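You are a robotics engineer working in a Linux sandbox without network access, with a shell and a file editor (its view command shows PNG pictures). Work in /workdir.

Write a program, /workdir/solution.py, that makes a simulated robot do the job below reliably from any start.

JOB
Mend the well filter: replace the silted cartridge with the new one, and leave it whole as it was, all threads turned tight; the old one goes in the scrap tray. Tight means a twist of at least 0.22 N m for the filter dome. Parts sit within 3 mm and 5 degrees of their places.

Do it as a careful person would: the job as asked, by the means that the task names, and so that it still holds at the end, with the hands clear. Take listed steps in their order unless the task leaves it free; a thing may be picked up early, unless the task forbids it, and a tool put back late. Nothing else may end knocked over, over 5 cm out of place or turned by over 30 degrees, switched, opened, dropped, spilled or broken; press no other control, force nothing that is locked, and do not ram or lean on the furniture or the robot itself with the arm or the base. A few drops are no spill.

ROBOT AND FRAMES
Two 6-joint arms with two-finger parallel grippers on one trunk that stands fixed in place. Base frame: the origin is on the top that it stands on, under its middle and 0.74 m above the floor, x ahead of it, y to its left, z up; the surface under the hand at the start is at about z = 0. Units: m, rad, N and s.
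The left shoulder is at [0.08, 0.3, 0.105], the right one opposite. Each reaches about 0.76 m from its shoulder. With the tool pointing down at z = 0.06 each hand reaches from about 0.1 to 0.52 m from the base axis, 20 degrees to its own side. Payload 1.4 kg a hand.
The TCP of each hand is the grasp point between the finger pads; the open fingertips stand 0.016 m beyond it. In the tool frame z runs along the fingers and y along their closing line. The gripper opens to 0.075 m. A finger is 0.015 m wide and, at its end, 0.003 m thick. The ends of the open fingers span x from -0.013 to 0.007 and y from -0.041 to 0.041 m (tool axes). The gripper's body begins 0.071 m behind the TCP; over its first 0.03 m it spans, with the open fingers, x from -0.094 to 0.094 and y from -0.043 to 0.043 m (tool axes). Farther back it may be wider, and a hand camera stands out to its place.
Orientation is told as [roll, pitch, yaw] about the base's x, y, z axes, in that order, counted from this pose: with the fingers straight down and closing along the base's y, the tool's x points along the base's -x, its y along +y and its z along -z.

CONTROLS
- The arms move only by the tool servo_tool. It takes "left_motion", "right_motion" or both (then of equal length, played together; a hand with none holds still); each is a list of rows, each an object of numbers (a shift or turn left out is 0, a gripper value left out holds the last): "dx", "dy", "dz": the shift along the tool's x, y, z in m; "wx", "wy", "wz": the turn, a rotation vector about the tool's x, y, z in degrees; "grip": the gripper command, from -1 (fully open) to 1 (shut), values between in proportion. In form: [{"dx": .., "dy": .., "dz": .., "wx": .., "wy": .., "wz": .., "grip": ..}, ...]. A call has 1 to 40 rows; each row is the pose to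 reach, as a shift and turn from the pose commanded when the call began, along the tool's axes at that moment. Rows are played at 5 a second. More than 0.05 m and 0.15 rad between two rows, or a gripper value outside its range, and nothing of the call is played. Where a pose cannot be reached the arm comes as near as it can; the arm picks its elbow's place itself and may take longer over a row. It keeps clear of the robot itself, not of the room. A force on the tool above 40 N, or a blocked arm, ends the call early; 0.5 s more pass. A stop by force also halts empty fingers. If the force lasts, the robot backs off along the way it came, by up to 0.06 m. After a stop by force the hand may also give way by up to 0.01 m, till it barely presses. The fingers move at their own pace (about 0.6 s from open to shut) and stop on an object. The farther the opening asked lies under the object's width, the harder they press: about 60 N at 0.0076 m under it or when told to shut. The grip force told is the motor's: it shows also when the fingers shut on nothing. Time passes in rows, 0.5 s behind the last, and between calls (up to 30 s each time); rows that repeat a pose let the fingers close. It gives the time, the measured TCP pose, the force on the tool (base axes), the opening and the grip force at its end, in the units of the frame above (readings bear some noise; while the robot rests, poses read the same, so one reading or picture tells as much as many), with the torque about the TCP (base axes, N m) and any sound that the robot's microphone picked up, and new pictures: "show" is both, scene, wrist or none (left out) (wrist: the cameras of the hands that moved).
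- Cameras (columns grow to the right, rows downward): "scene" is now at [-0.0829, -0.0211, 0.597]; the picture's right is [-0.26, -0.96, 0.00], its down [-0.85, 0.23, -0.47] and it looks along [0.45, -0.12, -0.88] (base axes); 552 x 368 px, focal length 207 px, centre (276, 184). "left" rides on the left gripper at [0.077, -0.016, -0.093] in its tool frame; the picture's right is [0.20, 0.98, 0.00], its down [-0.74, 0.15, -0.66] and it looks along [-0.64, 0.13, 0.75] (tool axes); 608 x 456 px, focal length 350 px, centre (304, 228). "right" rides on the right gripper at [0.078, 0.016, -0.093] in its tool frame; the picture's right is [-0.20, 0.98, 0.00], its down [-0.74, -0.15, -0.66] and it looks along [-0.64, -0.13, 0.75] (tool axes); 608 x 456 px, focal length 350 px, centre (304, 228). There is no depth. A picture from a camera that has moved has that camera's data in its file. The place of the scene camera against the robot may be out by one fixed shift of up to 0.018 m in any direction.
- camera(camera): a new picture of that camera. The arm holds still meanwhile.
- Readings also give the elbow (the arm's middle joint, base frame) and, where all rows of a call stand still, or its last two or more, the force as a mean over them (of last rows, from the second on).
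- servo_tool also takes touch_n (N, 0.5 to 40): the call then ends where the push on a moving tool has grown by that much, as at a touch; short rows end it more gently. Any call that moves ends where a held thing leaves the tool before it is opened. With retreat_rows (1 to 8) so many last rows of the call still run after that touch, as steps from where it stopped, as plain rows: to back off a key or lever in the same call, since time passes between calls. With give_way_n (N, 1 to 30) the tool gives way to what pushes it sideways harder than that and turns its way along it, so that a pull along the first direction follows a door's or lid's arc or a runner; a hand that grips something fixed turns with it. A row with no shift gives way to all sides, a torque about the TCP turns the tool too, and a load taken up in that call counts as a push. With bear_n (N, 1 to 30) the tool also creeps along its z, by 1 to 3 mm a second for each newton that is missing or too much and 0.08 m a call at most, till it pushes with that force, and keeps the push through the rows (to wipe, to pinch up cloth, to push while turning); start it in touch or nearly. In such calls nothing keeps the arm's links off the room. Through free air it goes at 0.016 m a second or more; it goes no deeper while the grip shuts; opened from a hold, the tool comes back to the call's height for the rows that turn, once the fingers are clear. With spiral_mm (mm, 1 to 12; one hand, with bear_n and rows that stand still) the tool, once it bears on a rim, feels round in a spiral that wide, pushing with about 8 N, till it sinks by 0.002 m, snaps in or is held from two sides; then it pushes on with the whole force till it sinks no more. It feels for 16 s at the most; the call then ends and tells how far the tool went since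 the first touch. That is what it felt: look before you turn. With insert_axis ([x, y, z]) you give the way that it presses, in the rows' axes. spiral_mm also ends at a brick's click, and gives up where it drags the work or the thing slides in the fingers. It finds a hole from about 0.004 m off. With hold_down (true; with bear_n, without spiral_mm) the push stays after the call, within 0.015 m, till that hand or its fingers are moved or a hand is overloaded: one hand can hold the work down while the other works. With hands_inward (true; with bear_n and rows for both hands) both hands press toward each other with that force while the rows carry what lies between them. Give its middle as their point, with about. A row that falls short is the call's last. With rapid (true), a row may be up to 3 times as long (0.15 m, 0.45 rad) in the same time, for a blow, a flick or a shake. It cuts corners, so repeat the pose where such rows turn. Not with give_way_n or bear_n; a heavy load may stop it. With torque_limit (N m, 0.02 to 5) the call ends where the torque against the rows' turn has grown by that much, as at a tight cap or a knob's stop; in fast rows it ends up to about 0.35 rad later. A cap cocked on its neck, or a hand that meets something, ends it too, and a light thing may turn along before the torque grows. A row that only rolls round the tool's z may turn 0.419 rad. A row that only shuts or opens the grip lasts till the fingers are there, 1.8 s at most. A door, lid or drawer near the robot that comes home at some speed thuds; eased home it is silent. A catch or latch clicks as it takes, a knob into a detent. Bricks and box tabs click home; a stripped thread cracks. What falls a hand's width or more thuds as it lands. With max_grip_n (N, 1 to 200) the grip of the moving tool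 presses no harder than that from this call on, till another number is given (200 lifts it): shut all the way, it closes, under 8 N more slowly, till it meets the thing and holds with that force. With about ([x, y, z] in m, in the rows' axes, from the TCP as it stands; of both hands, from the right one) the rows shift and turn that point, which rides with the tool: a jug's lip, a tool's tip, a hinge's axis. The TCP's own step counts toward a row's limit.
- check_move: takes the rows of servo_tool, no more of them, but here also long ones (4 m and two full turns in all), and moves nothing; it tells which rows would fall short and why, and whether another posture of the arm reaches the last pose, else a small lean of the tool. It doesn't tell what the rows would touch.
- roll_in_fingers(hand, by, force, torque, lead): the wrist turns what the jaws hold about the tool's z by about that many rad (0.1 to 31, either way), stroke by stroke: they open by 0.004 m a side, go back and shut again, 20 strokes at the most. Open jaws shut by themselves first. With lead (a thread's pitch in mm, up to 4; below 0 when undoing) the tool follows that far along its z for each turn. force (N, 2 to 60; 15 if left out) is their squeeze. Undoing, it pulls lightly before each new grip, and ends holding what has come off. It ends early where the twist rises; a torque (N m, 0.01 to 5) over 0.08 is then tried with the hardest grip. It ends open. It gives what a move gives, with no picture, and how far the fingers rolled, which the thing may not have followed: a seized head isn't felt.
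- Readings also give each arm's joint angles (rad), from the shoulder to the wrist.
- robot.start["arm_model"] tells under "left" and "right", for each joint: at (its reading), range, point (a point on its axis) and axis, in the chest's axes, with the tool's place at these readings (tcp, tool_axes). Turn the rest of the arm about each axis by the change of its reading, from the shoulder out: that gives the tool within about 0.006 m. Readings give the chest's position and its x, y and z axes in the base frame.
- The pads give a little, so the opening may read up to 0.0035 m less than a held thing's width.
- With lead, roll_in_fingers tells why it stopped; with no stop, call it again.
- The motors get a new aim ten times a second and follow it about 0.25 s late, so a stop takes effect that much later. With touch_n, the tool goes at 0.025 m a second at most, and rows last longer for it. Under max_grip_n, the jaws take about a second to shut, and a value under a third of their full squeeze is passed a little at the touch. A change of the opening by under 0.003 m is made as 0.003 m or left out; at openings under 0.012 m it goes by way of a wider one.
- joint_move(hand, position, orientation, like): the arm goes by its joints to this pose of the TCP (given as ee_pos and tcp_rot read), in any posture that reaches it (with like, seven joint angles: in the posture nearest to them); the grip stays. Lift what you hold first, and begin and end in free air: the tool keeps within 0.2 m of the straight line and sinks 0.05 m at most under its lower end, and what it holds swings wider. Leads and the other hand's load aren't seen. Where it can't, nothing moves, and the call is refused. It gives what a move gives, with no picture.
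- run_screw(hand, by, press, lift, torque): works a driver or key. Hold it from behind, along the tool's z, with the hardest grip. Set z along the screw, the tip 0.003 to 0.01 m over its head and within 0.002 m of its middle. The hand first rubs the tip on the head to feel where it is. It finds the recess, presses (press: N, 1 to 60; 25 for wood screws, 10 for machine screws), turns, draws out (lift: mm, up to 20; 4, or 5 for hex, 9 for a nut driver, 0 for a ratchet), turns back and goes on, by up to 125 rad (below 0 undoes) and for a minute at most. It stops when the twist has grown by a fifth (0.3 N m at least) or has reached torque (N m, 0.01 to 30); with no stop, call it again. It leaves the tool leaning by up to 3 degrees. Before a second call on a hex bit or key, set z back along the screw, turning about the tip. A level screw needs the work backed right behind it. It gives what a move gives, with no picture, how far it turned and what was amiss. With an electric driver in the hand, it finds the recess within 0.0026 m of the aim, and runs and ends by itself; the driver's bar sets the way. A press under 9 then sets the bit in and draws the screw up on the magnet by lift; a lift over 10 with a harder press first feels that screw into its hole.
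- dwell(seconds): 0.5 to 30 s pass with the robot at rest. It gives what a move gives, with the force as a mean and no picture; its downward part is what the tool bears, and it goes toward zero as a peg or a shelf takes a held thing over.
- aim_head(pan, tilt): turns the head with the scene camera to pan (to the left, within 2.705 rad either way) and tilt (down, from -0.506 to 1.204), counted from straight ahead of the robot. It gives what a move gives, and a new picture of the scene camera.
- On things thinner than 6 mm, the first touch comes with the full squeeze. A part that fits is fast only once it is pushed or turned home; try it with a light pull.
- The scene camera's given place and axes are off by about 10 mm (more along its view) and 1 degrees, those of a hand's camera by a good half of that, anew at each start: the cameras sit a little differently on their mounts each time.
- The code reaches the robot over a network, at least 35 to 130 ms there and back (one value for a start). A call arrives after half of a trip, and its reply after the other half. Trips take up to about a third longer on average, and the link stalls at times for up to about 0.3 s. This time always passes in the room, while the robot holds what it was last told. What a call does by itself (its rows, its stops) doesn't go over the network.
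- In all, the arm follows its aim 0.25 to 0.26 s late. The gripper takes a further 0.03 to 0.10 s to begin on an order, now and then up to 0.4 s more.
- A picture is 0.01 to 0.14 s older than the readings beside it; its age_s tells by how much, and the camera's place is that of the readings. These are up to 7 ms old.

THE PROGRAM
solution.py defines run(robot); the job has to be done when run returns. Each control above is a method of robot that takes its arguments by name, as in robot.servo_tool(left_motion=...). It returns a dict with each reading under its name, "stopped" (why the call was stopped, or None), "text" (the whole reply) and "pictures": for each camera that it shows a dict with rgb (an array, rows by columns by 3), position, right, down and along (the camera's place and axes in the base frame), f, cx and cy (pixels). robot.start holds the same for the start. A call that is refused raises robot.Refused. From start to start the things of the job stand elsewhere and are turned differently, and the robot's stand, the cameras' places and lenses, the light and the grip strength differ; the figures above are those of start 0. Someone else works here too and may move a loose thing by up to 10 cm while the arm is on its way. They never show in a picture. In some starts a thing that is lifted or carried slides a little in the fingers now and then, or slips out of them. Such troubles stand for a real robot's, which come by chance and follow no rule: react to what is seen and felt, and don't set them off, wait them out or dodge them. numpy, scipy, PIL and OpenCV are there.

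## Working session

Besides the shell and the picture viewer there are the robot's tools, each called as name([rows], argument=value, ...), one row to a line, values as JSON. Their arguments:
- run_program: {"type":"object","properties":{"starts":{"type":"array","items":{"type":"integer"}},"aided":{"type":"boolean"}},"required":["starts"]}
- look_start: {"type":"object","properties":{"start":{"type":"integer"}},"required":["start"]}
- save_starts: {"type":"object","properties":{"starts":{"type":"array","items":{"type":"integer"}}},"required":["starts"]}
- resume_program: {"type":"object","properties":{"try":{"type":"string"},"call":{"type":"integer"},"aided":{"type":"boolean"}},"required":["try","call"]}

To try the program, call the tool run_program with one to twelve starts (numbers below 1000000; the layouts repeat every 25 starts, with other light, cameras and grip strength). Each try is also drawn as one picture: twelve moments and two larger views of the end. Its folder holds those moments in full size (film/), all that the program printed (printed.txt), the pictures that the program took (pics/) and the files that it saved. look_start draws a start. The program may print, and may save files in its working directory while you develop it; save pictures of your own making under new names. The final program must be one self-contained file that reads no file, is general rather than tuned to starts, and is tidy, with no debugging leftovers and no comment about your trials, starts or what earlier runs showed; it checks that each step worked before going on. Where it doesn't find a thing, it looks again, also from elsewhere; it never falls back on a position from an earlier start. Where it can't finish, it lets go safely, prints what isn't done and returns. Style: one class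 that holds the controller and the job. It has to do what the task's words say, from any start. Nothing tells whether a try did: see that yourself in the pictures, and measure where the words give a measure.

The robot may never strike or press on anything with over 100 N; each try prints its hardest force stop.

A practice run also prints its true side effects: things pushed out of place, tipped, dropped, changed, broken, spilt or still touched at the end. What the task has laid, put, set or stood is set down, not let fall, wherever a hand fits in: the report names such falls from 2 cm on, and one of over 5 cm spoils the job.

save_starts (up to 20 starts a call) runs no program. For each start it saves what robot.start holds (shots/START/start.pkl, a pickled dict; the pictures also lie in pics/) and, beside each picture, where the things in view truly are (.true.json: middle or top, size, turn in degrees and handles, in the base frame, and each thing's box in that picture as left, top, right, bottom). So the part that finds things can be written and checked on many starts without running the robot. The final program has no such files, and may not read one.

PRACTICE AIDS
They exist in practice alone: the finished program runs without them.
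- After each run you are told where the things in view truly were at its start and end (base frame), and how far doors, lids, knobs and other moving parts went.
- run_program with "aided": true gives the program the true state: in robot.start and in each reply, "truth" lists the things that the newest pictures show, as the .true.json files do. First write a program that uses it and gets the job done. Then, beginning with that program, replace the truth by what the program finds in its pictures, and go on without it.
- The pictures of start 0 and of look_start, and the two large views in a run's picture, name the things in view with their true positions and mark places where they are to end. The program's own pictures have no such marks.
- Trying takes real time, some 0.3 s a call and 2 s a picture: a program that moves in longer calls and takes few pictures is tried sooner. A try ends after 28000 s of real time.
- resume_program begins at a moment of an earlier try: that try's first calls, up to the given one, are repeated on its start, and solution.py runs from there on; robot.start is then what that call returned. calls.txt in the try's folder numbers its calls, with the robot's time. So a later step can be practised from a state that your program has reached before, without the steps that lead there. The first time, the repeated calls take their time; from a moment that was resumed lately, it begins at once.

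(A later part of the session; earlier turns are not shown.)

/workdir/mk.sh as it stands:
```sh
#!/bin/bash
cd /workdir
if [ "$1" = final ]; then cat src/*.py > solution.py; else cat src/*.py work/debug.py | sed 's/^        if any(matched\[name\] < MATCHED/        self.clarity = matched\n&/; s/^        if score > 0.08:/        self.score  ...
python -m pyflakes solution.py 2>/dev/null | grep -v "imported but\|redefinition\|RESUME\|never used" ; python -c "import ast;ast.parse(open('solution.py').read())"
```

```bash
cd /workdir && cat src/c_motion.py
```

```text
    # ------------------------------------------------------------ moving

    def call(self, control, **arguments):
        self.take_readings(getattr(self.robot, control)(**arguments))
        return self.reply

    def play(self, targets, grip=None, **options):
        """Takes the motors through joint targets and tells whether nothing stopped them.

        The aim keeps its lead over the motors and takes up the friction of each joint that reverses.
        """
        arm = self.arm
        aims, lead = [arm.aim], arm.aim - arm.q - FRICTION * arm.sense
        for before, q in zip([arm.q, *targets], targets):
            arm.sense = np.where(abs(q - before) > 0.08 * DEG, np.sign(q - before), arm.sense)
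            aim = np.clip(q + lead + FRICTION * arm.sense, *(arm.limits + [[0.015], [-0.015]]))
            shift, turn = gap(self.chain(arm, aims[-1])[0], self.chain(arm, aim)[0])
            aims += list(np.linspace(aims[-1], aim, int(max(norm(shift) / 0.042, norm(turn) / 0.135)) + 2)[1:])
        for first in range(0, len(aims) - 1, 40):
            start, *places = (self.chain(arm, aim)[0] for aim in aims[first:first + 41])
            steps = (gap(np.eye(4), np.linalg.inv(start) @ place) for place in places)
            rows = [dict(zip(ROW, np.r_[shift, turn / DEG].tolist()), **({"grip": grip} if grip else {}))
                    for shift, turn in steps]
            reply = self.call("servo_tool", **{arm.side + "_motion": rows}, **options)
            stopped = reply["stopped"] or "out of reach" in reply["text"]
            arm.aim = aims[first + len(rows)]
            if stopped or "bear_n" in options:
                arm.aim, arm.sense = arm.q, np.zeros(6)
            self.mind_load()
            if stopped:
                return False
        return True

    def load(self):
        """The thing that the fingers hold, or None."""
        return next((name for name, thing in self.things.items() if thing.on == "hand"), None)

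    def holds(self, name):
        return abs(self.arm.width - WIDTHS[name]) < 4 * MM

    def mind_load(self):
        """Breaks off if the load has left the fingers, and records it where it will have landed."""
        name = self.load()
        if name and not self.holds(name):
            place = self.where(name)
            if norm((place[:3, 3] - self.pivot)[:2]) < 0.015:
                self.set_on(name, upright(self.seat(name)[:3, 3], yaw_of(place)), "filter")
            else:
                self.set_on(name, raised(place, -place[2, 3]))
            raise RuntimeError(f"the {name} slipped out of the fingers")

    def posture(self, arm, goal, q=None, lean=0.0, margin=0.04):
        """Joint angles within the limits for a pose, or None. To reach it, the hand may lean about its load's foot."""
        axis = np.cross(direction(self.bearing(arm, goal[:3, 3])), UP)
        foot, angle = self.where(self.load(), goal) if self.load() else goal, 0.0
        while angle <= lean:
            found = self.solve(arm, turned(goal, axis * angle, foot[:3, 3]), q)
            excess = 0.1 if found is None else max((found - arm.limits[1]).max(), (arm.limits[0] - found).max()) + margin
            if excess <= 0:
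                return found
            angle += max(0.4 * excess, 0.3 * DEG)
        return None

    def postures(self, places, lean):
        """Joint angles for one pose after another, or None if any is out of reach."""
        found = [self.arm.q]
        for place in places:
            found.append(self.posture(self.arm, place, found[-1], lean))
            if found[-1] is None:
                return None
        return found[1:]

    def follow(self, places, lean=12 * DEG, **options):
        targets = self.postures(places, lean)
        if targets is None:
            raise RuntimeError("a pose is out of the arm's reach")
        return self.play(targets, **options)

    def glide(self, goal, step=0.02, **options):
        return self.follow(between(self.tool(), goal, step), **options)

    def slide(self, goal, stage=0.015, **options):
        """Goes straight and slowly to a pose in stages, each of which makes up for what the last one missed."""
        return all(self.glide(place, 3 * MM, **options) for place in between(self.tool(), goal, stage))

    def bear(self, rows=3, **options):
        """Lets the hand creep straight down till something bears it; returns how far it sank."""
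        before = self.tool()
        self.play([self.arm.q] * rows, bear_n=8, insert_axis=(-before[2, :3]).tolist(), **options)
        return before[2, 3] - self.tool()[2, 3]

    def sink(self, goal, stage):
        """Goes down to a pose; tells whether it got there. Friction can feign a touch, so each is tried."""
        for _ in range(8):
            if self.slide(goal, stage, touch_n=10):
                return True
            if self.bear() < 4 * MM:
                break
        return False

    def settle(self, goal, point=(0, 0, 0), tolerance=0.8 * MM):
        """Goes to a pose and makes one point of the tool frame exact, by the big joints, which stick least."""
        arm = self.arm
        self.glide(goal, 4 * MM)
        for _ in range(4):
            here, there = (apply(place, np.array([point]))[0] for place in (self.tool(), goal))
            if not tolerance < norm(there - here) < 8 * MM:
                break
            _, points, axes = self.chain(arm, arm.q)
            step = np.linalg.solve(np.cross(axes[:3], here - points[:3]).T, there - here)
            self.play([arm.q + share * np.r_[step, 0, 0, 0] for share in (0.4, 0.8)])

    def squeeze(self, force):
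        """Shuts the fingers with this force, or opens them wide for 0."""
        if force:
            self.play([self.arm.q] * 4, grip=1, max_grip_n=force)
        else:
            self.play([self.arm.q] * 2, grip=-1)

    # ------------------------------------------------------------ keeping clear

    @staticmethod
    def bearing(arm, point):
        return np.arctan2(*(point - arm.points[0])[1::-1])

    def root(self, name):
        """What a thing rests on in the end: the "hand", or the lowest thing of its stack."""
        while name != "hand" and self.things[name].on:
            name = self.things[name].on
        return name

    def clearance(self, arm, q, ignore=()):
        """The least gap between an arm at these joint angles, with what it holds, and all else."""
        centres, radii = (values[1:] for values in self.spheres(arm, q))
        own = len(centres) - len(HAND) - 2 * len(FINGER)
        for name in self.stack("hand"):
            corners = apply(self.where(name, self.tool(arm, q)), SHAPES[name].corners)
            centres, radii = np.vstack([centres, corners]), np.r_[radii, np.zeros(len(corners))]
        gaps = [(centres[:, 2] - radii).min() + 15 * MM]
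        for name in self.things:
            if self.root(name) not in ("hand", *ignore):
                local = apply(np.linalg.inv(self.where(name)), centres)
                gaps.append((distance(SHAPES[name], local) - radii).min() - DOUBT.get(name, 0))
        for other in self.arms:
            balls, sizes = self.spheres(other, q if other is arm else other.rest)
            balls = np.c_[balls[:2], sizes[:2]] if other is arm else np.c_[balls, sizes + ARMS_APART]
            balls = np.vstack([balls, np.r_[apply(self.stand(other), other.points)[0], 0.05], POLE, TRUNK])
            first = own if other is arm else 0
            apart = norm(centres[first:, None] - balls[:, :3]) - radii[first:, None] - balls[:, 3]
            gaps.append(apart.min() - 8 * MM)
        return min(gaps)

    def route(self, goal, height, dip):
        """Poses up, round the arm's stand at a height, and down; dip draws the middle toward the stand."""
        ends, foot = (self.tool(), goal), self.arm.points[0] * [1, 1, 0]
        tops = [raised(end, height - end[2, 3]) for end in ends]
        bearings = [self.bearing(self.arm, end[:3, 3]) for end in ends]
        first, last = (np.linalg.inv(upright(foot, bearing)) @ top for bearing, top in zip(bearings, tops))
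        sweep, radius = wrap(bearings[1] - bearings[0]), max(first[0, 3], last[0, 3])
        count = int(max(abs(sweep) * max(radius / 0.025, 9), dip / 0.008, len(between(first, last, 0.025)))) + 1
        across = []
        for share in np.linspace(0, 1, count + 1)[1:]:
            place = blend(first, last, share)
            place[0, 3] = max(place[0, 3] - dip * np.sin(np.pi * share), min(place[0, 3], 0.15))
            across.append(upright(foot, bearings[0] + sweep * share) @ place)
        return between(ends[0], tops[0], 0.02), across, between(tops[1], goal, 0.02)

    def travel(self, goal):
        """Goes to a pose by the lowest way that is clear; tells whether there is one."""
        floor, best = max(self.tool()[2, 3], goal[2, 3]), (5 * MM, None)
        for rise, dip in grid([0, 0.02, 0.04, 0.07, 0.1, 0.14], [0, 0.06, 0.13]):
            up, across, down = self.route(goal, floor + rise, dip)
            targets = self.postures(up + across + down, 25 * DEG)
            if targets is not None:
                room = min(self.clearance(self.arm, q) for q in targets[len(up) - 1:len(up + across)])
                best = max(best, (room - 0.05 * rise, targets), key=lambda entry: entry[0])
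                if room > 18 * MM:
                    break
        if best[1] is None:
            return False
        return self.play(best[1] + best[1][-1:])

    def go(self, goal):
        if not (self.travel(goal) or self.travel(goal)):
            raise RuntimeError("there is no clear way for the arm")

    @staticmethod
    def hovering(arm, heading, radius, height=0.21, tilt=17 * DEG):
        """A pose well above the bench."""
        return hand_pose(arm.points[0] * [1, 1, 0] + radius * direction(heading) + height * UP, heading, tilt)

    def back_off(self):
        """Draws the hand up and back from its first place, which may be a tight one, by the clearest straight way."""
        arm = self.arm
        goals = [self.hovering(arm, heading * DEG, radius) for radius in (0.21, 0.28) for heading in (0, 15, -15)]
        ways = filter(None, (self.postures(between(self.tool(), goal, 0.02), 25 * DEG) for goal in goals))
        self.play(max(ways, key=lambda way: np.mean([min(self.clearance(arm, q), 0.04) for q in way]), default=[]))
        arm.rest = arm.q

    def retire(self):
        """Takes the working arm to a place of rest that is well clear of the filter."""
        rests = [self.hovering(self.arm, heading * DEG, 0.29) for heading in (0, 20, -20, 45, -45)]
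        if not any(self.travel(rest) for rest in rests if norm((rest[:3, 3] - self.pivot)[:2]) > 0.1):
            raise RuntimeError("there is no clear way to a place of rest")
        self.arm.rest = self.arm.q

    def nearest_arm(self):
        return min(self.arms, key=lambda arm: norm(arm.points[0] - self.pivot))

    def use(self, arm):
        """Makes an arm the working one, calibrated, and lets the other rest."""
        if arm is not self.arm:
            self.retire()
            self.arm = arm
        if not arm.calibrated:
            self.calibrate()

    def approach(self, arm, name, place, tilt, headings=None):
        """The merit and the heading of the best way to hold a thing that stands at a place."""
        point = apply(place, SHAPES[name].grip[None])[0]
        bearing, rise = self.bearing(arm, point), self.headroom(name, place) - 5 * MM
        ignore = [self.root(name)] if self.root(name) != "filter" else []
        ignore += [other for other in ("filter", "tray") if self.stands_in(other, place)]
        best = -np.inf, None
        for heading in bearing + SWINGS if headings is None else headings:
            cost = (6 * abs(wrap(heading - bearing)) + 12 * abs(tilt - 10 * DEG) + 40 * max(tilt - 25 * DEG, 0)) * MM
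            if 20 * MM - cost < best[0]:
                continue
            low = self.posture(arm, hand_pose(point, heading, tilt), arm.zero, margin=0.09)
            high = None if low is None else self.posture(arm, hand_pose(point + rise * UP, heading, tilt), low, 0, 0.06)
            if high is not None:
                room = min(20 * MM, *(self.clearance(arm, q, ignore) for q in (low, high)))
                if room > 2 * MM and room - cost > best[0]:
                    best = room - cost, heading
        return best

    def stands_in(self, name, place):
        local = apply(np.linalg.inv(self.where(name)), place[None, :3, 3])
        return distance(SHAPES[name], local)[0] < 1 * MM

    def headroom(self, name, place):
        """How far a thing has to rise from a place to be free of what is round it."""
        top = CLEAR_HEIGHT[name] if self.stands_in("filter", place) else 0.035 if self.stands_in("tray", place) else 0.012
        return top + 12 * MM - place[2, 3]

    def grips(self, name, target):
        """The ways to take a thing from where it is to a target: merit, arm, the hand's tilt and its heading."""
        place, options = self.where(name), []
        for arm in self.arms:
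            bearing = self.bearing(arm, place[:3, 3])
            ribs = [bearing + wrap(yaw_of(place) - bearing, np.pi)] if name == "dome" else None
            for tilt in TILTS:
                merit, heading = self.approach(arm, name, place, tilt, ribs)
                if heading is not None:
                    merit += self.approach(arm, name, target, tilt)[0] - 10 * MM * (arm is not self.arm)
                    options.append((merit, arm, tilt, heading))
        return [option for option in options if option[0] > -np.inf]

    def plan(self, name, target):
        options = self.grips(name, target)
        if not options:
            raise RuntimeError(f"no hand can take the {name} where it has to go")
        return max(options, key=lambda option: option[0])[1:]
```

```bash
cd /workdir && cat src/d_job.py
```

```text
    # ------------------------------------------------------------ finding things

    def look(self):
        side = self.arm.side
        return self.develop(self.robot.camera(camera=side)["pictures"][side], self.arm)

    def overlook(self, pan=0.0):
        reply = self.call("aim_head", pan=float(self.gaze[0] + pan), tilt=float(self.gaze[1]))
        self.overviews.append(self.develop(reply["pictures"]["scene"]))
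        return self.overviews[-1]

    def lookouts(self):
        """Pictures of the bench from one place after another."""
        yield self.overlook()
        toward = self.bearing(self.arm, self.pivot)
        for heading in (0, toward + 40 * DEG, toward - 40 * DEG, toward):
            if self.travel(self.hovering(self.arm, heading, 0.22)):
                yield self.look()
                yield self.overlook()
        for pan in (-0.6, 0.6):
            yield self.overlook(pan)

    def pick_out(self, shot, name, centre=(0.3, 0, 0), extent=0.8):
        """Searches a picture for a thing that stands on the bench, and records it if it is clearly there."""
        yaws = [yaw_of(self.where(name))] if name == "dome" else None
        place, score = self.search(shot, name, centre, extent, yaws)
        if score > CLEARLY[name]:
            self.note(name, place)
        return score > CLEARLY[name]

    def find(self, *names):
        for shot in self.lookouts():
            names = [name for name in names if not self.pick_out(shot, name)]
            if not names:
                return
        raise RuntimeError(f"the {names[0]} is nowhere to be seen")

    def find_leaflet(self, shots):
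        """Records the leaflet, which faces the robot and stands in the arms' way, from the clearest picture."""
        finds = [self.search(shot, "leaflet", (0.3, 0, 0), 0.8) for shot in shots]
        for place, score in sorted(finds, key=lambda found: found[1]):
            if score > CLEARLY["leaflet"] and np.linalg.inv(place)[1, 3] < -0.16:
                self.note("leaflet", place)

    def find_filter(self, shots):
        """Records the filter, which its blue parts give away, from the clearest picture; tells whether it is seen."""
        blues = [self.search(shot, "dome", (0.3, 0, SEATS["dome"]), 0.7)[0][:3, 3] * [1, 1, 0] for shot in shots]
        for extent in (0.02, 0.12):
            finds = [self.search(shot, "filter", blue, extent) for shot, blue in zip(shots, blues)]
            place, score = max(finds, key=lambda found: found[1])
            if score > CLEARLY["filter"]:
                self.pivot = place[:3, 3]
                self.note("filter", place)
                self.note("wall", place)
                self.note("dome", pose(SEATS["dome"] * UP), "filter")
                return True
        return False

    def calibrate(self):
        """Learns the working arm's errors from pictures of the filter and of its own fingers."""
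        arm, good = self.arm, 0
        self.back_off()
        for swing, tilt, back, height in VIEWS:
            heading = self.bearing(arm, self.pivot) + swing * DEG
            if not self.travel(hand_pose(self.pivot + height * UP - back * direction(heading), heading, tilt * DEG)):
                continue
            shot = self.look()
            if not good:
                self.fit(shot, {"finger": FIXED}, ["finger"])
                place, score = self.search(shot, "filter", self.pivot, 0.08, [yaw_of(self.where("filter"))])
                if score < 0.15:
                    continue
                arm.errors[9:12] -= place[:3, 3] - self.pivot
            good += self.fit(shot, {"filter": FIXED, **{name: SEATED for name in self.stack("filter")}}, ["filter"])
        if good < 3:
            raise RuntimeError("the hand's camera doesn't make out the filter")
        arm.calibrated = True

    def measure(self, shot, name, spread):
        """Fits a thing, what rests on it and the filter; tells whether it is seen, a screen with its bung."""
        spreads = {name: spread, **{other: SEATED for other in self.stack(name)}, "filter": FIXED}
        return self.fit(shot, spreads, [name, "bung"] if name == "screen" else [name])

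    def spot(self, name):
        """Measures with the hand's camera where a thing stands; tells whether it is there."""
        shot, thing = self.look(), self.things[name]
        if thing.on is None and not self.pick_out(shot, name, thing.place[:3, 3] * [1, 1, 0], 0.15):
            return False
        if not self.measure(shot, name, LOOSE if thing.on is None else SEATED):
            self.things[name] = thing
            return False
        if name == "dome":
            self.things[name].place = self.things[name].place @ pose(turn=self.rib_turn(shot) * UP)
            self.measure(shot, name, TURNING)
        return True

    def examine(self, name):
        """Like spot, but looks again from either side before it gives a thing up."""
        views = [turned(raised(self.tool(), 0.01), swing * UP, self.where(name)[:3, 3]) for swing in (0.5, -0.5)]
        return self.spot(name) or any(self.travel(view) and self.spot(name) for view in views)

    # ------------------------------------------------------------ where things go

    def seat(self, name):
        return raised(self.where("filter"), THREAD_START if name == "dome" else SEATS[name])

    def roomy_spots(self, name):
        """Points of the bench that are clear of the other things and easy to reach, the best first."""
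        spots = apply(self.where("filter"), grid(span(0.36, 0.02), span(0.16, 0.02), [0]))
        room = np.min([distance(SHAPES[other], apply(np.linalg.inv(self.where(other)), spots + 0.01 * UP))
                       - (0.03 if other != "filter" else 0) for other in self.things
                       if self.things[other].on is None and other != name], 0)
        radii = norm((spots - self.arm.points[0])[:, :2])
        merits = room.clip(max=0.085) - 0.12 * norm(spots - self.pivot) - 0.2 * abs(radii - 0.27)
        usable = (room > 0.045) & (radii > 0.2) & (radii < 0.46) & (norm(spots) > 0.13) & (spots[:, 0] > 0.04)
        return spots[usable][np.argsort(-merits[usable])]

    def parking(self, name):
        """A place near the filter, seen to be bare, for a part that has come off."""
        spare = "new cartridge"
        for shot in self.lookouts():
            if name != spare and self.things[spare].on is None:
                self.pick_out(shot, spare, self.where(spare)[:3, 3], 0.15)
            for ease in (8 * MM, 0):
                for spot in filter(self.bare, self.roomy_spots(name)):
                    if self.approach(self.arm, name, upright(spot), 20 * DEG)[0] > ease:
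                        return upright(spot)
        raise RuntimeError(f"there is no room to set the {name} down")

    def tray_floor(self):
        """The place on the tray's floor, well inside its walls, that is easiest to reach."""
        spots = apply(self.where("tray"), grid(span(0.045, 0.005), span(0.02, 0.005), [4 * MM]))
        radii = np.min([norm(spots - arm.points[0]) for arm in self.arms], 0)
        costs = abs(radii - radii.clip(0.21, 0.42)) + 0.3 * norm(spots - spots.mean(0))
        return upright(spots[costs.argmin()])

    def viewpoint(self, point):
        """A pose of the hand from which its camera has the bench round a point in view."""
        away = norm((point - self.arm.points[0])[:2])
        radius = np.clip(away - 0.1, 0.14, 0.4)
        tilt = max(np.arctan2(away - radius, 0.14) - 27 * DEG, -4 * DEG)
        return self.hovering(self.arm, self.bearing(self.arm, point), radius, 0.14, tilt)

    def scrap_place(self):
        """Measures the tray; returns where the old cartridge is to stand, or None if it has fallen in already."""
        for _ in range(3):
            self.use(self.plan("old cartridge", self.tray_floor())[0])
            self.go(self.viewpoint(self.where("tray")[:3, 3]))
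            if self.examine("tray"):
                fallen_in = self.root("old cartridge") != "filter" and self.not_red(self.look()) > 0.1
                return None if fallen_in else self.tray_floor()
            self.find("tray")
        raise RuntimeError("the tray can't be made out")

    # ------------------------------------------------------------ taking and setting down

    def standoff(self, name, place, heading, tilt):
        """A pose of the hand above and behind a thing's place, from which its camera sees that place."""
        point = apply(place, SHAPES[name].grip[None])[0] - 0.03 * direction(heading)
        return hand_pose(point + (0.045 if name == "dome" else 0.06) * UP, heading, tilt)

    def grasp(self, name, goal):
        """Lowers the open hand round a thing and shuts it; tells whether the thing is held."""
        if self.sink(goal, 0.02) or norm(gap(self.tool(), goal)[0]) < 5 * MM:
            self.settle(goal, tolerance=1.2 * MM)
            self.squeeze(SQUEEZE[name])
            if self.holds(name):
                place = self.where(name)
                place = place @ pose(turn=(yaw_of(self.tool()) - yaw_of(place)) * UP)
                self.note(name, np.linalg.inv(self.tool()) @ place, "hand")
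                return True
            self.squeeze(0)
        return False

    def lift(self, name, place, on):
        """Lifts the held thing clear of its place and tells whether it came; if not, the hand leaves it there."""
        free = name != "dome" or on != "filter" or self.comes_off()
        if free and self.slide(raised(self.tool(), self.headroom(name, place) - self.height(name, place)), 0.012):
            return True
        self.slide(raised(self.tool(), -self.height(name, place)))
        self.set_on(name, place, on)
        self.squeeze(0)
        self.slide(raised(self.tool(), 0.04), 0.02)
        return False

    def take(self, name, target):
        """Grasps a thing in a way that suits its target, and lifts it clear."""
        for _ in range(6):
            arm, tilt, heading = self.plan(name, target)
            self.use(arm)
            before = self.where(name)
            self.go(self.standoff(name, before, heading, tilt))
            if not self.examine(name):
                self.find(name)
                continue
            place, on = self.where(name), self.things[name].on
            turn = wrap(yaw_of(place) - heading, np.pi) if name == "dome" else 0
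            if norm(gap(before, place)[0]) > 0.02 or abs(turn) > 15 * DEG:
                continue
            goal = hand_pose(apply(place, SHAPES[name].grip[None])[0], heading + turn, tilt)
            self.glide(raised(goal, 0.04))
            if not self.grasp(name, goal):
                self.glide(raised(goal, 0.045))
            elif self.lift(name, place, on):
                return
            elif name == "dome" and on == "filter":
                self.screw_off(np.pi)
        raise RuntimeError(f"the {name} couldn't be taken")

    def setting(self, name, target, heading):
        """The pose of the hand in which the held thing stands upright on a target."""
        return upright(target[:3, 3], heading) @ np.linalg.inv(self.things[name].place)

    def height(self, name, target):
        return self.where(name)[2, 3] - target[2, 3]

    def bring(self, name, target):
        """Carries the held thing to just above a target; returns the hand's heading and picture there."""
        self.find_in_hand(self.look(), name)
        held = self.things[name]
        self.note(name, target)
        tilts = np.array([0, 3, -3]) * DEG - np.arcsin(held.place[0, 2])
        headings = (self.approach(self.arm, name, target, tilt)[1] for tilt in tilts)
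        heading = next((each for each in headings if each is not None), None)
        self.things[name] = held
        if heading is None:
            raise RuntimeError(f"the {name} can't be brought to its place")
        self.go(raised(self.setting(name, target, heading), self.headroom(name, target)))
        shot = self.look()
        self.find_in_hand(shot, name)
        return heading, shot

    def lower(self, name, target, heading):
        """Lowers the held thing toward a target till something bears it."""
        goal = self.setting(name, target, heading)
        self.settle(raised(goal, self.headroom(name, target) - 5 * MM), self.things[name].place[:3, 3])
        if self.sink(goal, 0.012):
            self.bear(5)

    def let_go(self, name, target, on=None):
        """Opens the hand, draws it back and sees that the thing stands on its target."""
        self.set_on(name, upright(target[:3, 3], yaw_of(self.where(name))), on)
        self.squeeze(0)
        self.slide(raised(self.tool(), 0.04), 0.02)
        self.glide(pose(0.02 * UP - 0.03 * direction(yaw_of(self.tool()))) @ self.tool(), lean=25 * DEG)
        if not self.examine(name) or (on == "filter" and norm(gap(self.where(name), target)[0]) > 3.5 * MM):
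            raise RuntimeError(f"the {name} isn't where it was set down")

    def park(self, name, target):
        """Sets the held thing down on the bench or in the tray."""
        heading, shot = self.bring(name, target)
        on = "tray" if self.stands_in("tray", target) else None
        if on:
            self.fit(shot, {"tray": LOOSE}, [])
            if self.not_red(shot) > 0.08:
                raise RuntimeError("the tray isn't where it was")
        self.lower(name, target, heading)
        if self.height(name, target) > 0.02:
            self.slide(raised(self.tool(), 0.02))
            raise RuntimeError(f"something lies where the {name} was to stand")
        self.let_go(name, target, on)

    def insert(self, name, target):
        """Sets the held part into its seat; where it catches on a rim, it feels round for the way in."""
        heading = self.bring(name, target)[0]
        for _ in range(3):
            self.lower(name, target, heading)
            if self.height(name, target) > 2.5 * MM:
                self.bear(spiral_mm=7)
            if self.height(name, target) < 2.5 * MM:
                return self.let_go(name, target, "filter")
            self.slide(raised(self.tool(), self.headroom(name, target) - self.height(name, target)), 0.012)
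            self.find_in_hand(self.look(), name)
        raise RuntimeError(f"the {name} doesn't go into its seat")

    def move(self, name, put, destination):
        """Takes a thing to its destination, by way of the bench if one grip won't do; a mishap begins it anew."""
        for tries_left in range(4, -1, -1):
            try:
                target = destination()
                if target is None:
                    return
                if not self.grips(name, target):
                    halfway = self.parking(name)
                    self.take(name, halfway)
                    self.park(name, halfway)
                self.take(name, target)
                return put(name, target)
            except RuntimeError as trouble:
                if not tries_left:
                    raise
                print(f"Trying again, because {trouble}.")
            self.free_hand()

    def free_hand(self):
        """Sets down what the hand still holds, and draws it back."""
        name = self.load()
        if name:
            self.park(name, self.parking(name))
        else:
            self.squeeze(0)
            self.glide(raised(self.tool(), np.clip(0.2 - self.tool()[2, 3], 0, 0.03)), lean=25 * DEG)

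    # ------------------------------------------------------------ the thread

    def rib_pose(self, heading, rise=0.0):
        return hand_pose(self.pivot + (self.where("dome")[2, 3] + SHAPES["dome"].grip[2] + rise) * UP, heading, 0)

    def reach_rib(self):
        """Brings the nearer hand over the dome and looks at it; returns the arm's bearing."""
        self.use(self.nearest_arm())
        bearing = self.bearing(self.arm, self.pivot)
        self.go(self.rib_pose(bearing, 0.025))
        self.spot("dome")
        return bearing

    def stroke_start(self, yaw, sense):
        """Of the hand's two headings for a rib at this yaw, the one within the wrist's half turn."""
        middle = self.bearing(self.arm, self.pivot) - sense * 15 * DEG
        return middle + wrap(yaw - middle, np.pi)

    def roll_to(self, heading, rise):
        """Turns the hand about the filter's axis, a little above the rib's place."""
        bearing = self.bearing(self.arm, self.pivot)
        now = bearing + wrap(yaw_of(self.tool()) - bearing)
        headings = np.linspace(now, heading, int(abs(heading - now) / 0.12) + 2)
        self.follow([self.rib_pose(each, rise) for each in headings])

    def grip_rib(self, sense):
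        """Grips the dome's rib at the start of a stroke; returns the hand's heading."""
        for _ in range(3):
            heading = self.stroke_start(yaw_of(self.where("dome")), sense)
            self.roll_to(heading, 10 * MM)
            if self.spot("dome"):
                heading += wrap(yaw_of(self.where("dome")) - heading, np.pi)
                self.settle(self.rib_pose(heading), tolerance=1.2 * MM)
                self.squeeze(SQUEEZE["dome"])
                if self.holds("dome"):
                    return heading
                self.leave_rib()
        raise RuntimeError("the dome's rib couldn't be gripped")

    def leave_rib(self):
        self.squeeze(0)
        self.glide(raised(self.tool(), 10 * MM))

    def twist(self, heading, angle, step=0.12, pull=0.0, **options):
        """Turns the gripped dome along its thread; returns how far it went."""
        start, shares = self.where("dome")[2, 3], np.linspace(0, angle, int(abs(angle) / step) + 2)[1:]
        rises = np.clip(start + shares * LEAD, SEATS["dome"], THREAD_START) - start + pull
        self.follow([self.rib_pose(heading + share, rise) for share, rise in zip(shares, rises)], **options)
        angle = angle / 2 + wrap(yaw_of(self.tool()) - heading - angle / 2)
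        height = np.clip(start + angle * LEAD, SEATS["dome"], THREAD_START)
        self.set_on("dome", upright(self.pivot + height * UP, heading + angle), "filter")
        return angle

    def comes_off(self):
        """Tries the held dome with a light pull, and with a turn backward in case its thread has caught again."""
        start = self.tool()
        self.glide(turned(raised(start, 6 * MM), 15 * DEG * UP, self.pivot), 1.5 * MM)
        return self.tool()[2, 3] - start[2, 3] > 3.5 * MM

    def screw_off(self, angle):
        """Undoes the dome by at least an angle, pulling it off the thread's end, till its rib points along the arm."""
        bearing, stopped = self.reach_rib(), False
        for _ in range(20):
            heading = self.grip_rib(1)
            last = bearing - heading > angle + 0.3
            stroke = max(bearing - heading, 0.1) if last else bearing + np.pi / 2 - heading
            angle -= self.twist(heading, stroke, pull=(4 if stopped else 1.5) * MM, torque_limit=0.8)
            stopped = self.reply["stopped"]
            self.leave_rib()
            if last and not stopped:
                return
        raise RuntimeError("the dome doesn't come off its thread")

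    def screw_on(self):
        """Turns the dome down its thread till it binds; tells whether it is home and tight there."""
        bearing = self.reach_rib()
        for _ in range(20):
            heading, bound = self.grip_rib(-1), False
            heading += self.twist(heading, bearing - np.pi / 2 - heading, pull=-1.5 * MM, torque_limit=0.25)
            if self.reply["stopped"]:
                while not bound and heading > bearing - 105 * DEG:
                    heading += self.twist(heading, -3 * DEG, 1 * DEG)
                    home = self.where("dome")[2, 3] < SEATS["dome"] + 2.5 * MM
                    bound = self.reply[self.arm.side + "_moment"][2] > (TIGHT if home else TIGHT / 2)
            self.leave_rib()
            if bound:
                return home
        return False

    # ------------------------------------------------------------ the job

    def survey_the_bench(self):
        for attempt in range(2):
            if attempt:
                for self.arm in self.arms:
                    self.back_off()
            shots = [self.overlook(pan) for pan in (-0.6, 0.6, 0)]
            self.find_leaflet(shots)
            if self.find_filter(shots):
                break
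        else:
            raise RuntimeError("the filter is nowhere to be seen")
        self.arm = self.nearest_arm()
        self.calibrate()
        self.find("tray", "new cartridge")

    def unscrew_the_dome(self):
        self.screw_off(THREAD_ANGLE)

    def set_the_dome_aside(self):
        self.move("dome", self.park, lambda: self.parking("dome"))

    def set_the_screen_aside(self):
        self.set_on("screen", self.seat("screen"), "filter")
        self.note("bung", pose(SEATS["bung"] * UP), "screen")
        self.move("screen", self.park, lambda: self.parking("screen"))

    def scrap_the_old_cartridge(self):
        self.set_on("old cartridge", self.seat("old cartridge"), "filter")
        self.move("old cartridge", self.park, self.scrap_place)

    def fit_the_new_cartridge(self):
        self.move("new cartridge", self.insert, lambda: self.seat("new cartridge"))

    def refit_the_screen(self):
        self.move("screen", self.insert, lambda: self.seat("screen"))

    def refit_the_dome(self):
        self.move("dome", self.insert, lambda: self.seat("dome"))

    def tighten_the_dome(self):
        for attempt in range(3):
            if attempt:
                self.screw_off((THREAD_START - self.where("dome")[2, 3]) / LEAD + np.pi)
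            if self.screw_on():
                return
        raise RuntimeError("the dome doesn't come home tight")

    def work(self):
        steps = [self.survey_the_bench, self.unscrew_the_dome, self.set_the_dome_aside, self.set_the_screen_aside,
                 self.scrap_the_old_cartridge, self.fit_the_new_cartridge, self.refit_the_screen,
                 self.refit_the_dome, self.tighten_the_dome]
        try:
            while steps:
                steps[0]()
                steps.pop(0)
        except (RuntimeError, self.robot.Refused) as trouble:
            print(f"Stopped, because {trouble}. Not done:", ", ".join(s.__name__.replace("_", " ") for s in steps))
        if self.arm.calibrated:
            self.withdraw()

    def withdraw(self):
        """Ends with the hand empty and clear; a load with no place to go is set down where it is."""
        with suppress(RuntimeError, self.robot.Refused):
            self.free_hand()
        with suppress(RuntimeError, self.robot.Refused):
            name = self.load()
            if name:
                while self.bear(15) > 0.02:
                    pass
                self.set_on(name, self.where(name))
                self.free_hand()
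            self.retire()


def run(robot):
    FilterService(robot).work()
```

```bash
cd /workdir && cat work/debug.py work/drop.py work/ed.py lg.sh chk.sh; for f in a_head b_arm b_vision c_motion d_job; do echo == $f; diff work/src_041/$f.py src/$f.py | wc -l; done
```

```text
# ======================================================== development hooks
import pickle, time, traceback, os
np.set_printoptions(suppress=True, linewidth=200, precision=1)
_TN={'dome':('filter dome',.0485),'screen':('wire screen',.0305),'bung':('sealing bung',.017),'old cartridge':('silted cartridge',.035),'new cartridge':('new cartridge',.035),'tray':('scrap tray',.0175)}
_D=Record(n=0,truth={},T0=None,log=open('log.txt','w'),t0=time.time(),k=0,moves=[],looks={})
def _say(*a): print(_D.n,*a,file=_D.log,flush=True)
def _true(v,name):
    t=_D.truth.get(_TN.get(name,('',))[0])
    if not t or _D.T0 is None or 'filter' not in v.things: return None
    W=v.where('filter')@np.linalg.inv(_D.T0)
    return apply(W,np.array([t['centre']]))[0],t.get('tilt'),t['yaw']*DEG+yaw_of(W)
def _err(v,name):
    t=_true(v,name)
    if t is None or name not in v.things: return ''
    P=v.where(name); c=apply(P,np.array([[0,0,_TN[name][1]]]))[0]
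    return f"err{(c-t[0])*1e3} tilt {np.degrees(np.arccos(min(1,P[2,2]))):.1f}/{t[1]}"+(f" dyaw {wrap(yaw_of(P)-t[2],np.pi)/DEG:.0f} true {wrap(t[2]-yaw_of(v.where('filter')))/DEG:.0f}" if name in('dome','tray') else '')
def _wrap(name,fn):
    old=getattr(FilterService,name); f=lambda self,*a,**k:fn(old,self,*a,**k); f.__name__=name; setattr(FilterService,name,f)
def _call(old,v,control,**k):
    _D.n+=1; q0,aim0=v.arm.q,v.arm.aim; r=old(v,control,**k)
    for t in r.get('truth',[]):
        if 'centre' in t:
            o=_D.truth.get(t['name']); _D.truth[t['name']]=t
    if control=='servo_tool':
        _D.moves.append((v.arm.side,_D.n,q0,aim0,v.arm.q,k)); h=v.arm.side; T=v.tool(); held=v.stack('hand')
        extra=[l for l in r['text'].split('\n') if not l.startswith(('clock','left_','right_','chest','head pan','left joints','right joints','stops so'))]
        tr=''.join(f" <{n[:4]} {_err(v,n)}>" for n in held if _true(v,n) and n!='bung' and _TN[n][0] in [t['name'] for t in r.get('truth',[])])
        _say(f"  t={r['clock']:.0f} {h[0]} n={len(k[h+'_motion'])}",*[f"{a}={b}" for a,b in k.items() if not a.endswith(('motion','axis'))],(T[:3,3]-v.pivot)*1e3,f"yaw {yaw_of(T)/DEG:.0f} tilt {np.degrees(np.arccos(min(1,-T[2,2]))):.1f}",'F',np.round(r[h+'_ft_force']).astype(int),'Mz',r[h+'_moment'][2],'w',r[h+'_grip_width'],tr,*[e[:190] for e in extra if e.strip()])
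    return r
_wrap('call',_call)
def _look(old,v):
    _D.n+=1; _D.looks[_D.n]=pickle.dumps(dict(arms=v.arms,side=v.arm.side,things=v.things,pivot=v.pivot,truth={n:_true(v,n) for n in _TN})); return old(v)
_wrap('look',_look)
def _fit(old,v,shot,spreads,*a,**k):
    before={n:v.where(n) for n in spreads if n in v.things}; T=v.tool()
    ok=old(v,shot,spreads,*a,**k); name=next(iter(spreads))
    _say('  fit',ok,{n[:6]:round(float(c),2) for n,c in getattr(v,'clarity',{}).items()},'tool',gap(T,v.tool())[0]*1e3,'moved',(gap(before[name],v.where(name))[0]*1e3 if name in before else ''),_err(v,name))
    im=(255*(shot.rgb/255.)**0.8).astype(np.uint8); view=np.linalg.inv(v.camera(shot))
    B=[(n,view@v.where(n)) for n in v.things]+[('finger',view@v.tool(shot.arm)@f) for f in v.fingers(shot.arm)]
    for n,p in B:
        seen,px,_=[x[0] for x in v.project(shot,SHAPES[n],p[None])]
        for u in px[v.in_sight(shot,seen,px,B)]: cv2.circle(im,u.round().astype(int),1 if n==name else 0,(0,255,0) if ok else (255,0,255),-1)
    cv2.imwrite(f'fit{_D.n:04d}.jpg',im[...,::-1]); return ok
_wrap('fit',_fit)
def _search(old,v,shot,name,*a,**k):
    P,s=old(v,shot,name,*a,**k); _say('  search',name,'hand' if shot.arm else 'scene',round(float(s),2),(P[:3,3]-v.pivot)*1e3,round(yaw_of(P)/DEG)); return P,s
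_wrap('search',_search)
def _fmt(x):
    if isinstance(x,np.ndarray) and x.shape==(4,4): return f"@{x[:3,3]*1e3}"
    if isinstance(x,Record): return getattr(x,'side','shot')
    if isinstance(x,(float,np.floating)): return f"{x:.3f}"
    if isinstance(x,(list,tuple)): return '('+' '.join(map(_fmt,x))+')'
    return str(x)
def _trace(name,show_in=True):
    def fn(old,v,*a,**k):
        if show_in: _say(name.upper(),*map(_fmt,a),f"[{time.time()-_D.t0:.0f}s]")
        r=old(v,*a,**k)
        if r is not None and r is not True: _say(name,'->',_fmt(r))
        return r
    if hasattr(FilterService,name): _wrap(name,fn)
for _n in 'calibrate back_off retire find take park scrap insert bring lower grasp lift let_go free_hand screw_on screw_off scrap_place'.split(): _trace(_n)
for _n in 'plan parking travel twist bear not_red comes_off'.split(): _trace(_n,False)
def _fih(old,v,shot,name):
    b=v.things[name].place; e0=_err(v,name); old(v,shot,name); s=v.score; a=v.things[name].place; g=pose(SHAPES[name].grip)
    _say('  inhand',name,round(float(s),2),'slid',gap(b@g,a@g)[0]*1e3,f"{gap(b,a)[1][1]/DEG:.1f}",'was',e0,'now',_err(v,name)); return s
_wrap('find_in_hand',_fih)
def _step(name):
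    def fn(old,v,*a,**k):
        d={k:x for k,x in vars(v).items() if k!='robot' and k not in _STEPS}; d['reply']={k:x for k,x in d['reply'].items() if k!='pictures'}
        pickle.dump((d,_D.n,_D.T0,_D.truth),open(f'state_{name}.pkl','wb')); _say('=====',name); return old(v,*a,**k)
    _wrap(name,fn)
_STEPS='survey_the_bench unscrew_the_dome set_the_dome_aside set_the_screen_aside scrap_the_old_cartridge fit_the_new_cartridge refit_the_screen refit_the_dome tighten_the_dome'.split()
for _n in _STEPS: _step(_n)
def run(robot):
    try:
        if 'RESUME' in globals():
            d,_D.n,_D.T0,_D.truth=pickle.load(open(f'/workdir/runs/{RESUME[0]}/state_{RESUME[1]}.pkl','rb'))
            v=FilterService.__new__(FilterService); vars(v).update(d); v.robot=robot
            for n in _STEPS[:_STEPS.index(RESUME[1])]: setattr(v,n,lambda:None)
        else:
            v=FilterService(robot)
            for t in robot.start.get('truth',[]):
                if 'centre' in t: _D.truth[t['name']]=t
            if 'filter dome' in _D.truth: t=_D.truth['filter dome']; _D.T0=upright([*t['centre'][:2],0],_D.truth.get('wire screen',t)['yaw']*DEG)
        v.work()
    except Exception:
        _say(traceback.format_exc()); print(traceback.format_exc()[-700:])
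    pickle.dump(_D.looks,open('looks.pkl','wb')); pickle.dump(_D.moves,open('moves.pkl','wb'))
    print('calls',_D.n,'real',round(time.time()-_D.t0))

# ======================================================== practice harness: lets parts fall
import random
_DROP=Record(on=False,names=[])
def _callD(old,v,control,**k):
    if _DROP.on and control=='servo_tool':
        rows=k[v.arm.side+'_motion']; _DROP.on=False
        for r in rows[random.randint(min(2,len(rows)-1),max(min(9,len(rows)-3),2)):]: r['grip']=-1
    return old(v,control,**k)
_wrap('call',_callD)
def _bringD(old,v,name,target):
    if _DROP.names and _DROP.names[0]==name: _DROP.names.pop(0); _DROP.on=True
    elif _DROP.names and _DROP.names[0]=='skip '+name: _DROP.names.pop(0)
    return old(v,name,target)
_wrap('bring',_bringD)
def _workD(old,v):
    random.seed(int(abs(v.robot.start['left_ee_pos'][2])*1e6)+SEED)
    _DROP.names=list(random.choice(DROPS)); _say('drops',_DROP.names)
    if not GATHER: return old(v)
    v.survey_the_bench(); v.unscrew_the_dome(); v.set_the_dome_aside()
    v.set_on("screen", v.seat("screen"), "filter"); v.note("bung", pose(SEATS["bung"] * UP), "screen")
    def lose(name,dest):
        try: t=dest(); v.take(name,t); v.bring(name,t)
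        except RuntimeError as e: _say('lost',name,e)
        v.free_hand(); v.retire(); v.overlook()
        for n in v.stack(name)+[name]: v.things.pop(n)
    lose('screen',lambda:v.parking('screen'))
    v.set_on("old cartridge", v.seat("old cartridge"), "filter")
    lose('old cartridge',v.scrap_place)
    lose('new cartridge',lambda:v.seat('new cartridge'))
    for s in v.lookouts(): pass
    for n in ('screen','bung','old cartridge','new cartridge'):
        t=_true(v,n); _say('TRUE',n,t,_D.truth.get(_TN[n][0]))
        if t is None or t[0][2]<-0.05: continue
        print(n,np.round(t[0]*1e3),t[1])
        p=t[0]*[1,1,0]; b=v.bearing(v.arm,p)
        for g in (v.viewpoint(p),hand_pose(p+0.11*UP-0.03*direction(b),b,12*DEG),hand_pose(p+0.11*UP-0.03*direction(b+1),b+1,10*DEG)):
            if v.travel(g): _say('CLOSE',n); v.look(); v.overlook()
    v.retire(); v.overlook(); pickle.dump({n:(_true(v,n),_D.truth.get(_TN[n][0])) for n in _TN},open('final.pkl','wb'))
_wrap('work',_workD)
def sub(f,a,b,n=1):
    s=open(f).read(); assert s.count(a)>=1,(f,a); assert n!=1 or s.count(a)==1,(f,a,s.count(a)); open(f,'w').write(s.replace(a,b))
A,B,V,C,D='src/a_head.py','src/b_arm.py','src/b_vision.py','src/c_motion.py','src/d_job.py'
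def cut(f,a,b,new):
    s=open(f).read(); i=s.index(a); j=s.index(b,i); open(f,'w').write(s[:i]+new+s[j:])
#!/bin/bash
# lg.sh run from-step [n]: compact log
sed -n "/===== $2/,\$p" /workdir/runs/$1/log.txt | sed 's/  */ /g; s/\[ /[/g; s/ \]/]/g; s/ touch_n=/ T/; s/ max_grip_n=/ G/; s/ tilt / tl /g; s/stopped in row/STOP/; s/(.* hand): the force on the tool//' | cut -c1-${4:-170} | head -${3:-60}
#!/bin/bash
# chk.sh 040: odd messages in a batch
cd /workdir; python - "$1" <<'P'
import glob,re,sys,collections
for f in sorted(glob.glob(f'runs/{sys.argv[1]}_start*/log.txt')):
    C=collections.Counter(); s=open(f).read()
    for l in s.split('\n'):
        m=re.search(r' w [0-9.]+ (.*)',l)
        if m:
            t=re.sub(r'<[^>]*>','',m.group(1)).strip()
            if t and not re.search('changed by as much|torque grew',t): C[re.sub(r'-?[0-9.]+','#',t)[:70]]+=1
    C['fit False']=s.count('fit False'); C['FIND']=s.count(' FIND ')-1; C['notravel']=s.count('travel -> False'); C['nograsp']=s.count('grasp -> False'); C['nolift']=s.count('lift -> False'); C['spiral']=s.count('spiral_mm')
    mz=re.findall(r'Mz ([-\d.]+) w 0.01',s)
    print(f.split('/')[1],'Mz',mz[-1:],{k:v for k,v in C.items() if v})
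P
== a_head
40
== b_arm
6
== b_vision
116
== c_motion
0
== d_job
0
```

```bash
cd /workdir && ./mk.sh && diff work/src_041/a_head.py src/a_head.py; tail -3 solution.py
```

```text
23c23
< BLUE, PALE, STEEL, DARK, RED, BROWN, SHADE = range(7)
---
> BLUE, PALE, STEEL, DARK, RED, BROWN, MESH, SHADE = range(8)
103a104,107
> def tilt_of(place):
>     return np.arccos(np.clip(place[2, 2], -1, 1))
> 
> 
173c177
<     return drum(radius, height, height, SHADE, [-1])
---
>     return [(radius, height, share, 2, SHADE) for _, _, share, _, _ in drum(radius, 0, 0, SHADE, [1])]
196,197c200,201
<     angle = np.arctan2(y, x) + np.where(end * (z - height) > 0, np.pi + share * (np.pi - half), share * half)
<     c, s, level = np.cos(angle), np.sin(angle), abs(end)
---
>     angle = np.arctan2(y, x) + np.where(np.sign(z - height) == end, np.pi + share * (np.pi - half), share * half)
>     c, s, level = np.cos(angle), np.sin(angle), np.sign(abs(end))
203a208,213
> def resting(form, tilt):
>     """The pose of a shape that rests on the bench at a tilt, with its middle over the origin."""
>     place = pose(turn=(0, tilt, 0))
>     return pose((-np.sin(tilt) * form.height / 2, 0, -apply(place, form.corners)[:, 2].min())) @ place
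> 
> 
241,243c251,253
<     "screen": shape([prism(28.2, 0, 60)], disc(0, 0, 59.8, 28.2, STEEL, 48),
<                     drum(27.9, 0, 45, SHADE, [-1]) + arc(28, 5) + arc(28, 52)
<                     + [s for k in range(6) for s in arc(27.5, 17.5 + 5.6 * k)[::2]], grip=50),
---
>     "screen": shape([prism(28.2, 0, 60)], disc(0, 0, 59.8, 28.2, STEEL, 48) + disc(0, 0, 60, 12, SHADE, 24),
>                     arc(28, 5) + arc(28, 52) + [s for k in range(6) for s in arc(27.5, 17.5 + 5.6 * k)[::2]]
>                     + drum(27.9, 0, 59.8, MESH), grip=50),
245,246c255,256
<                   drum(21.75, 11.4, 16.1, DARK) + arc(21.8, 16.3) + drum(9.1, 16, 31.3, DARK, [1], 1) + arc(9, 31),
<                   grip=35, stride=6),
---
>                   arc(21.8, 16.3) + arc(9, 31) + drum(8.8, 0.5, 11, DARK, [-1], 1.5)
>                   + drum(21.75, 11.4, 16.1, DARK) + drum(9.1, 16, 31.3, DARK, [1], 1), grip=35, stride=6),
        _say(traceback.format_exc()); print(traceback.format_exc()[-700:])
    pickle.dump(_D.looks,open('looks.pkl','wb')); pickle.dump(_D.moves,open('moves.pkl','wb'))
    print('calls',_D.n,'real',round(time.time()-_D.t0))
```

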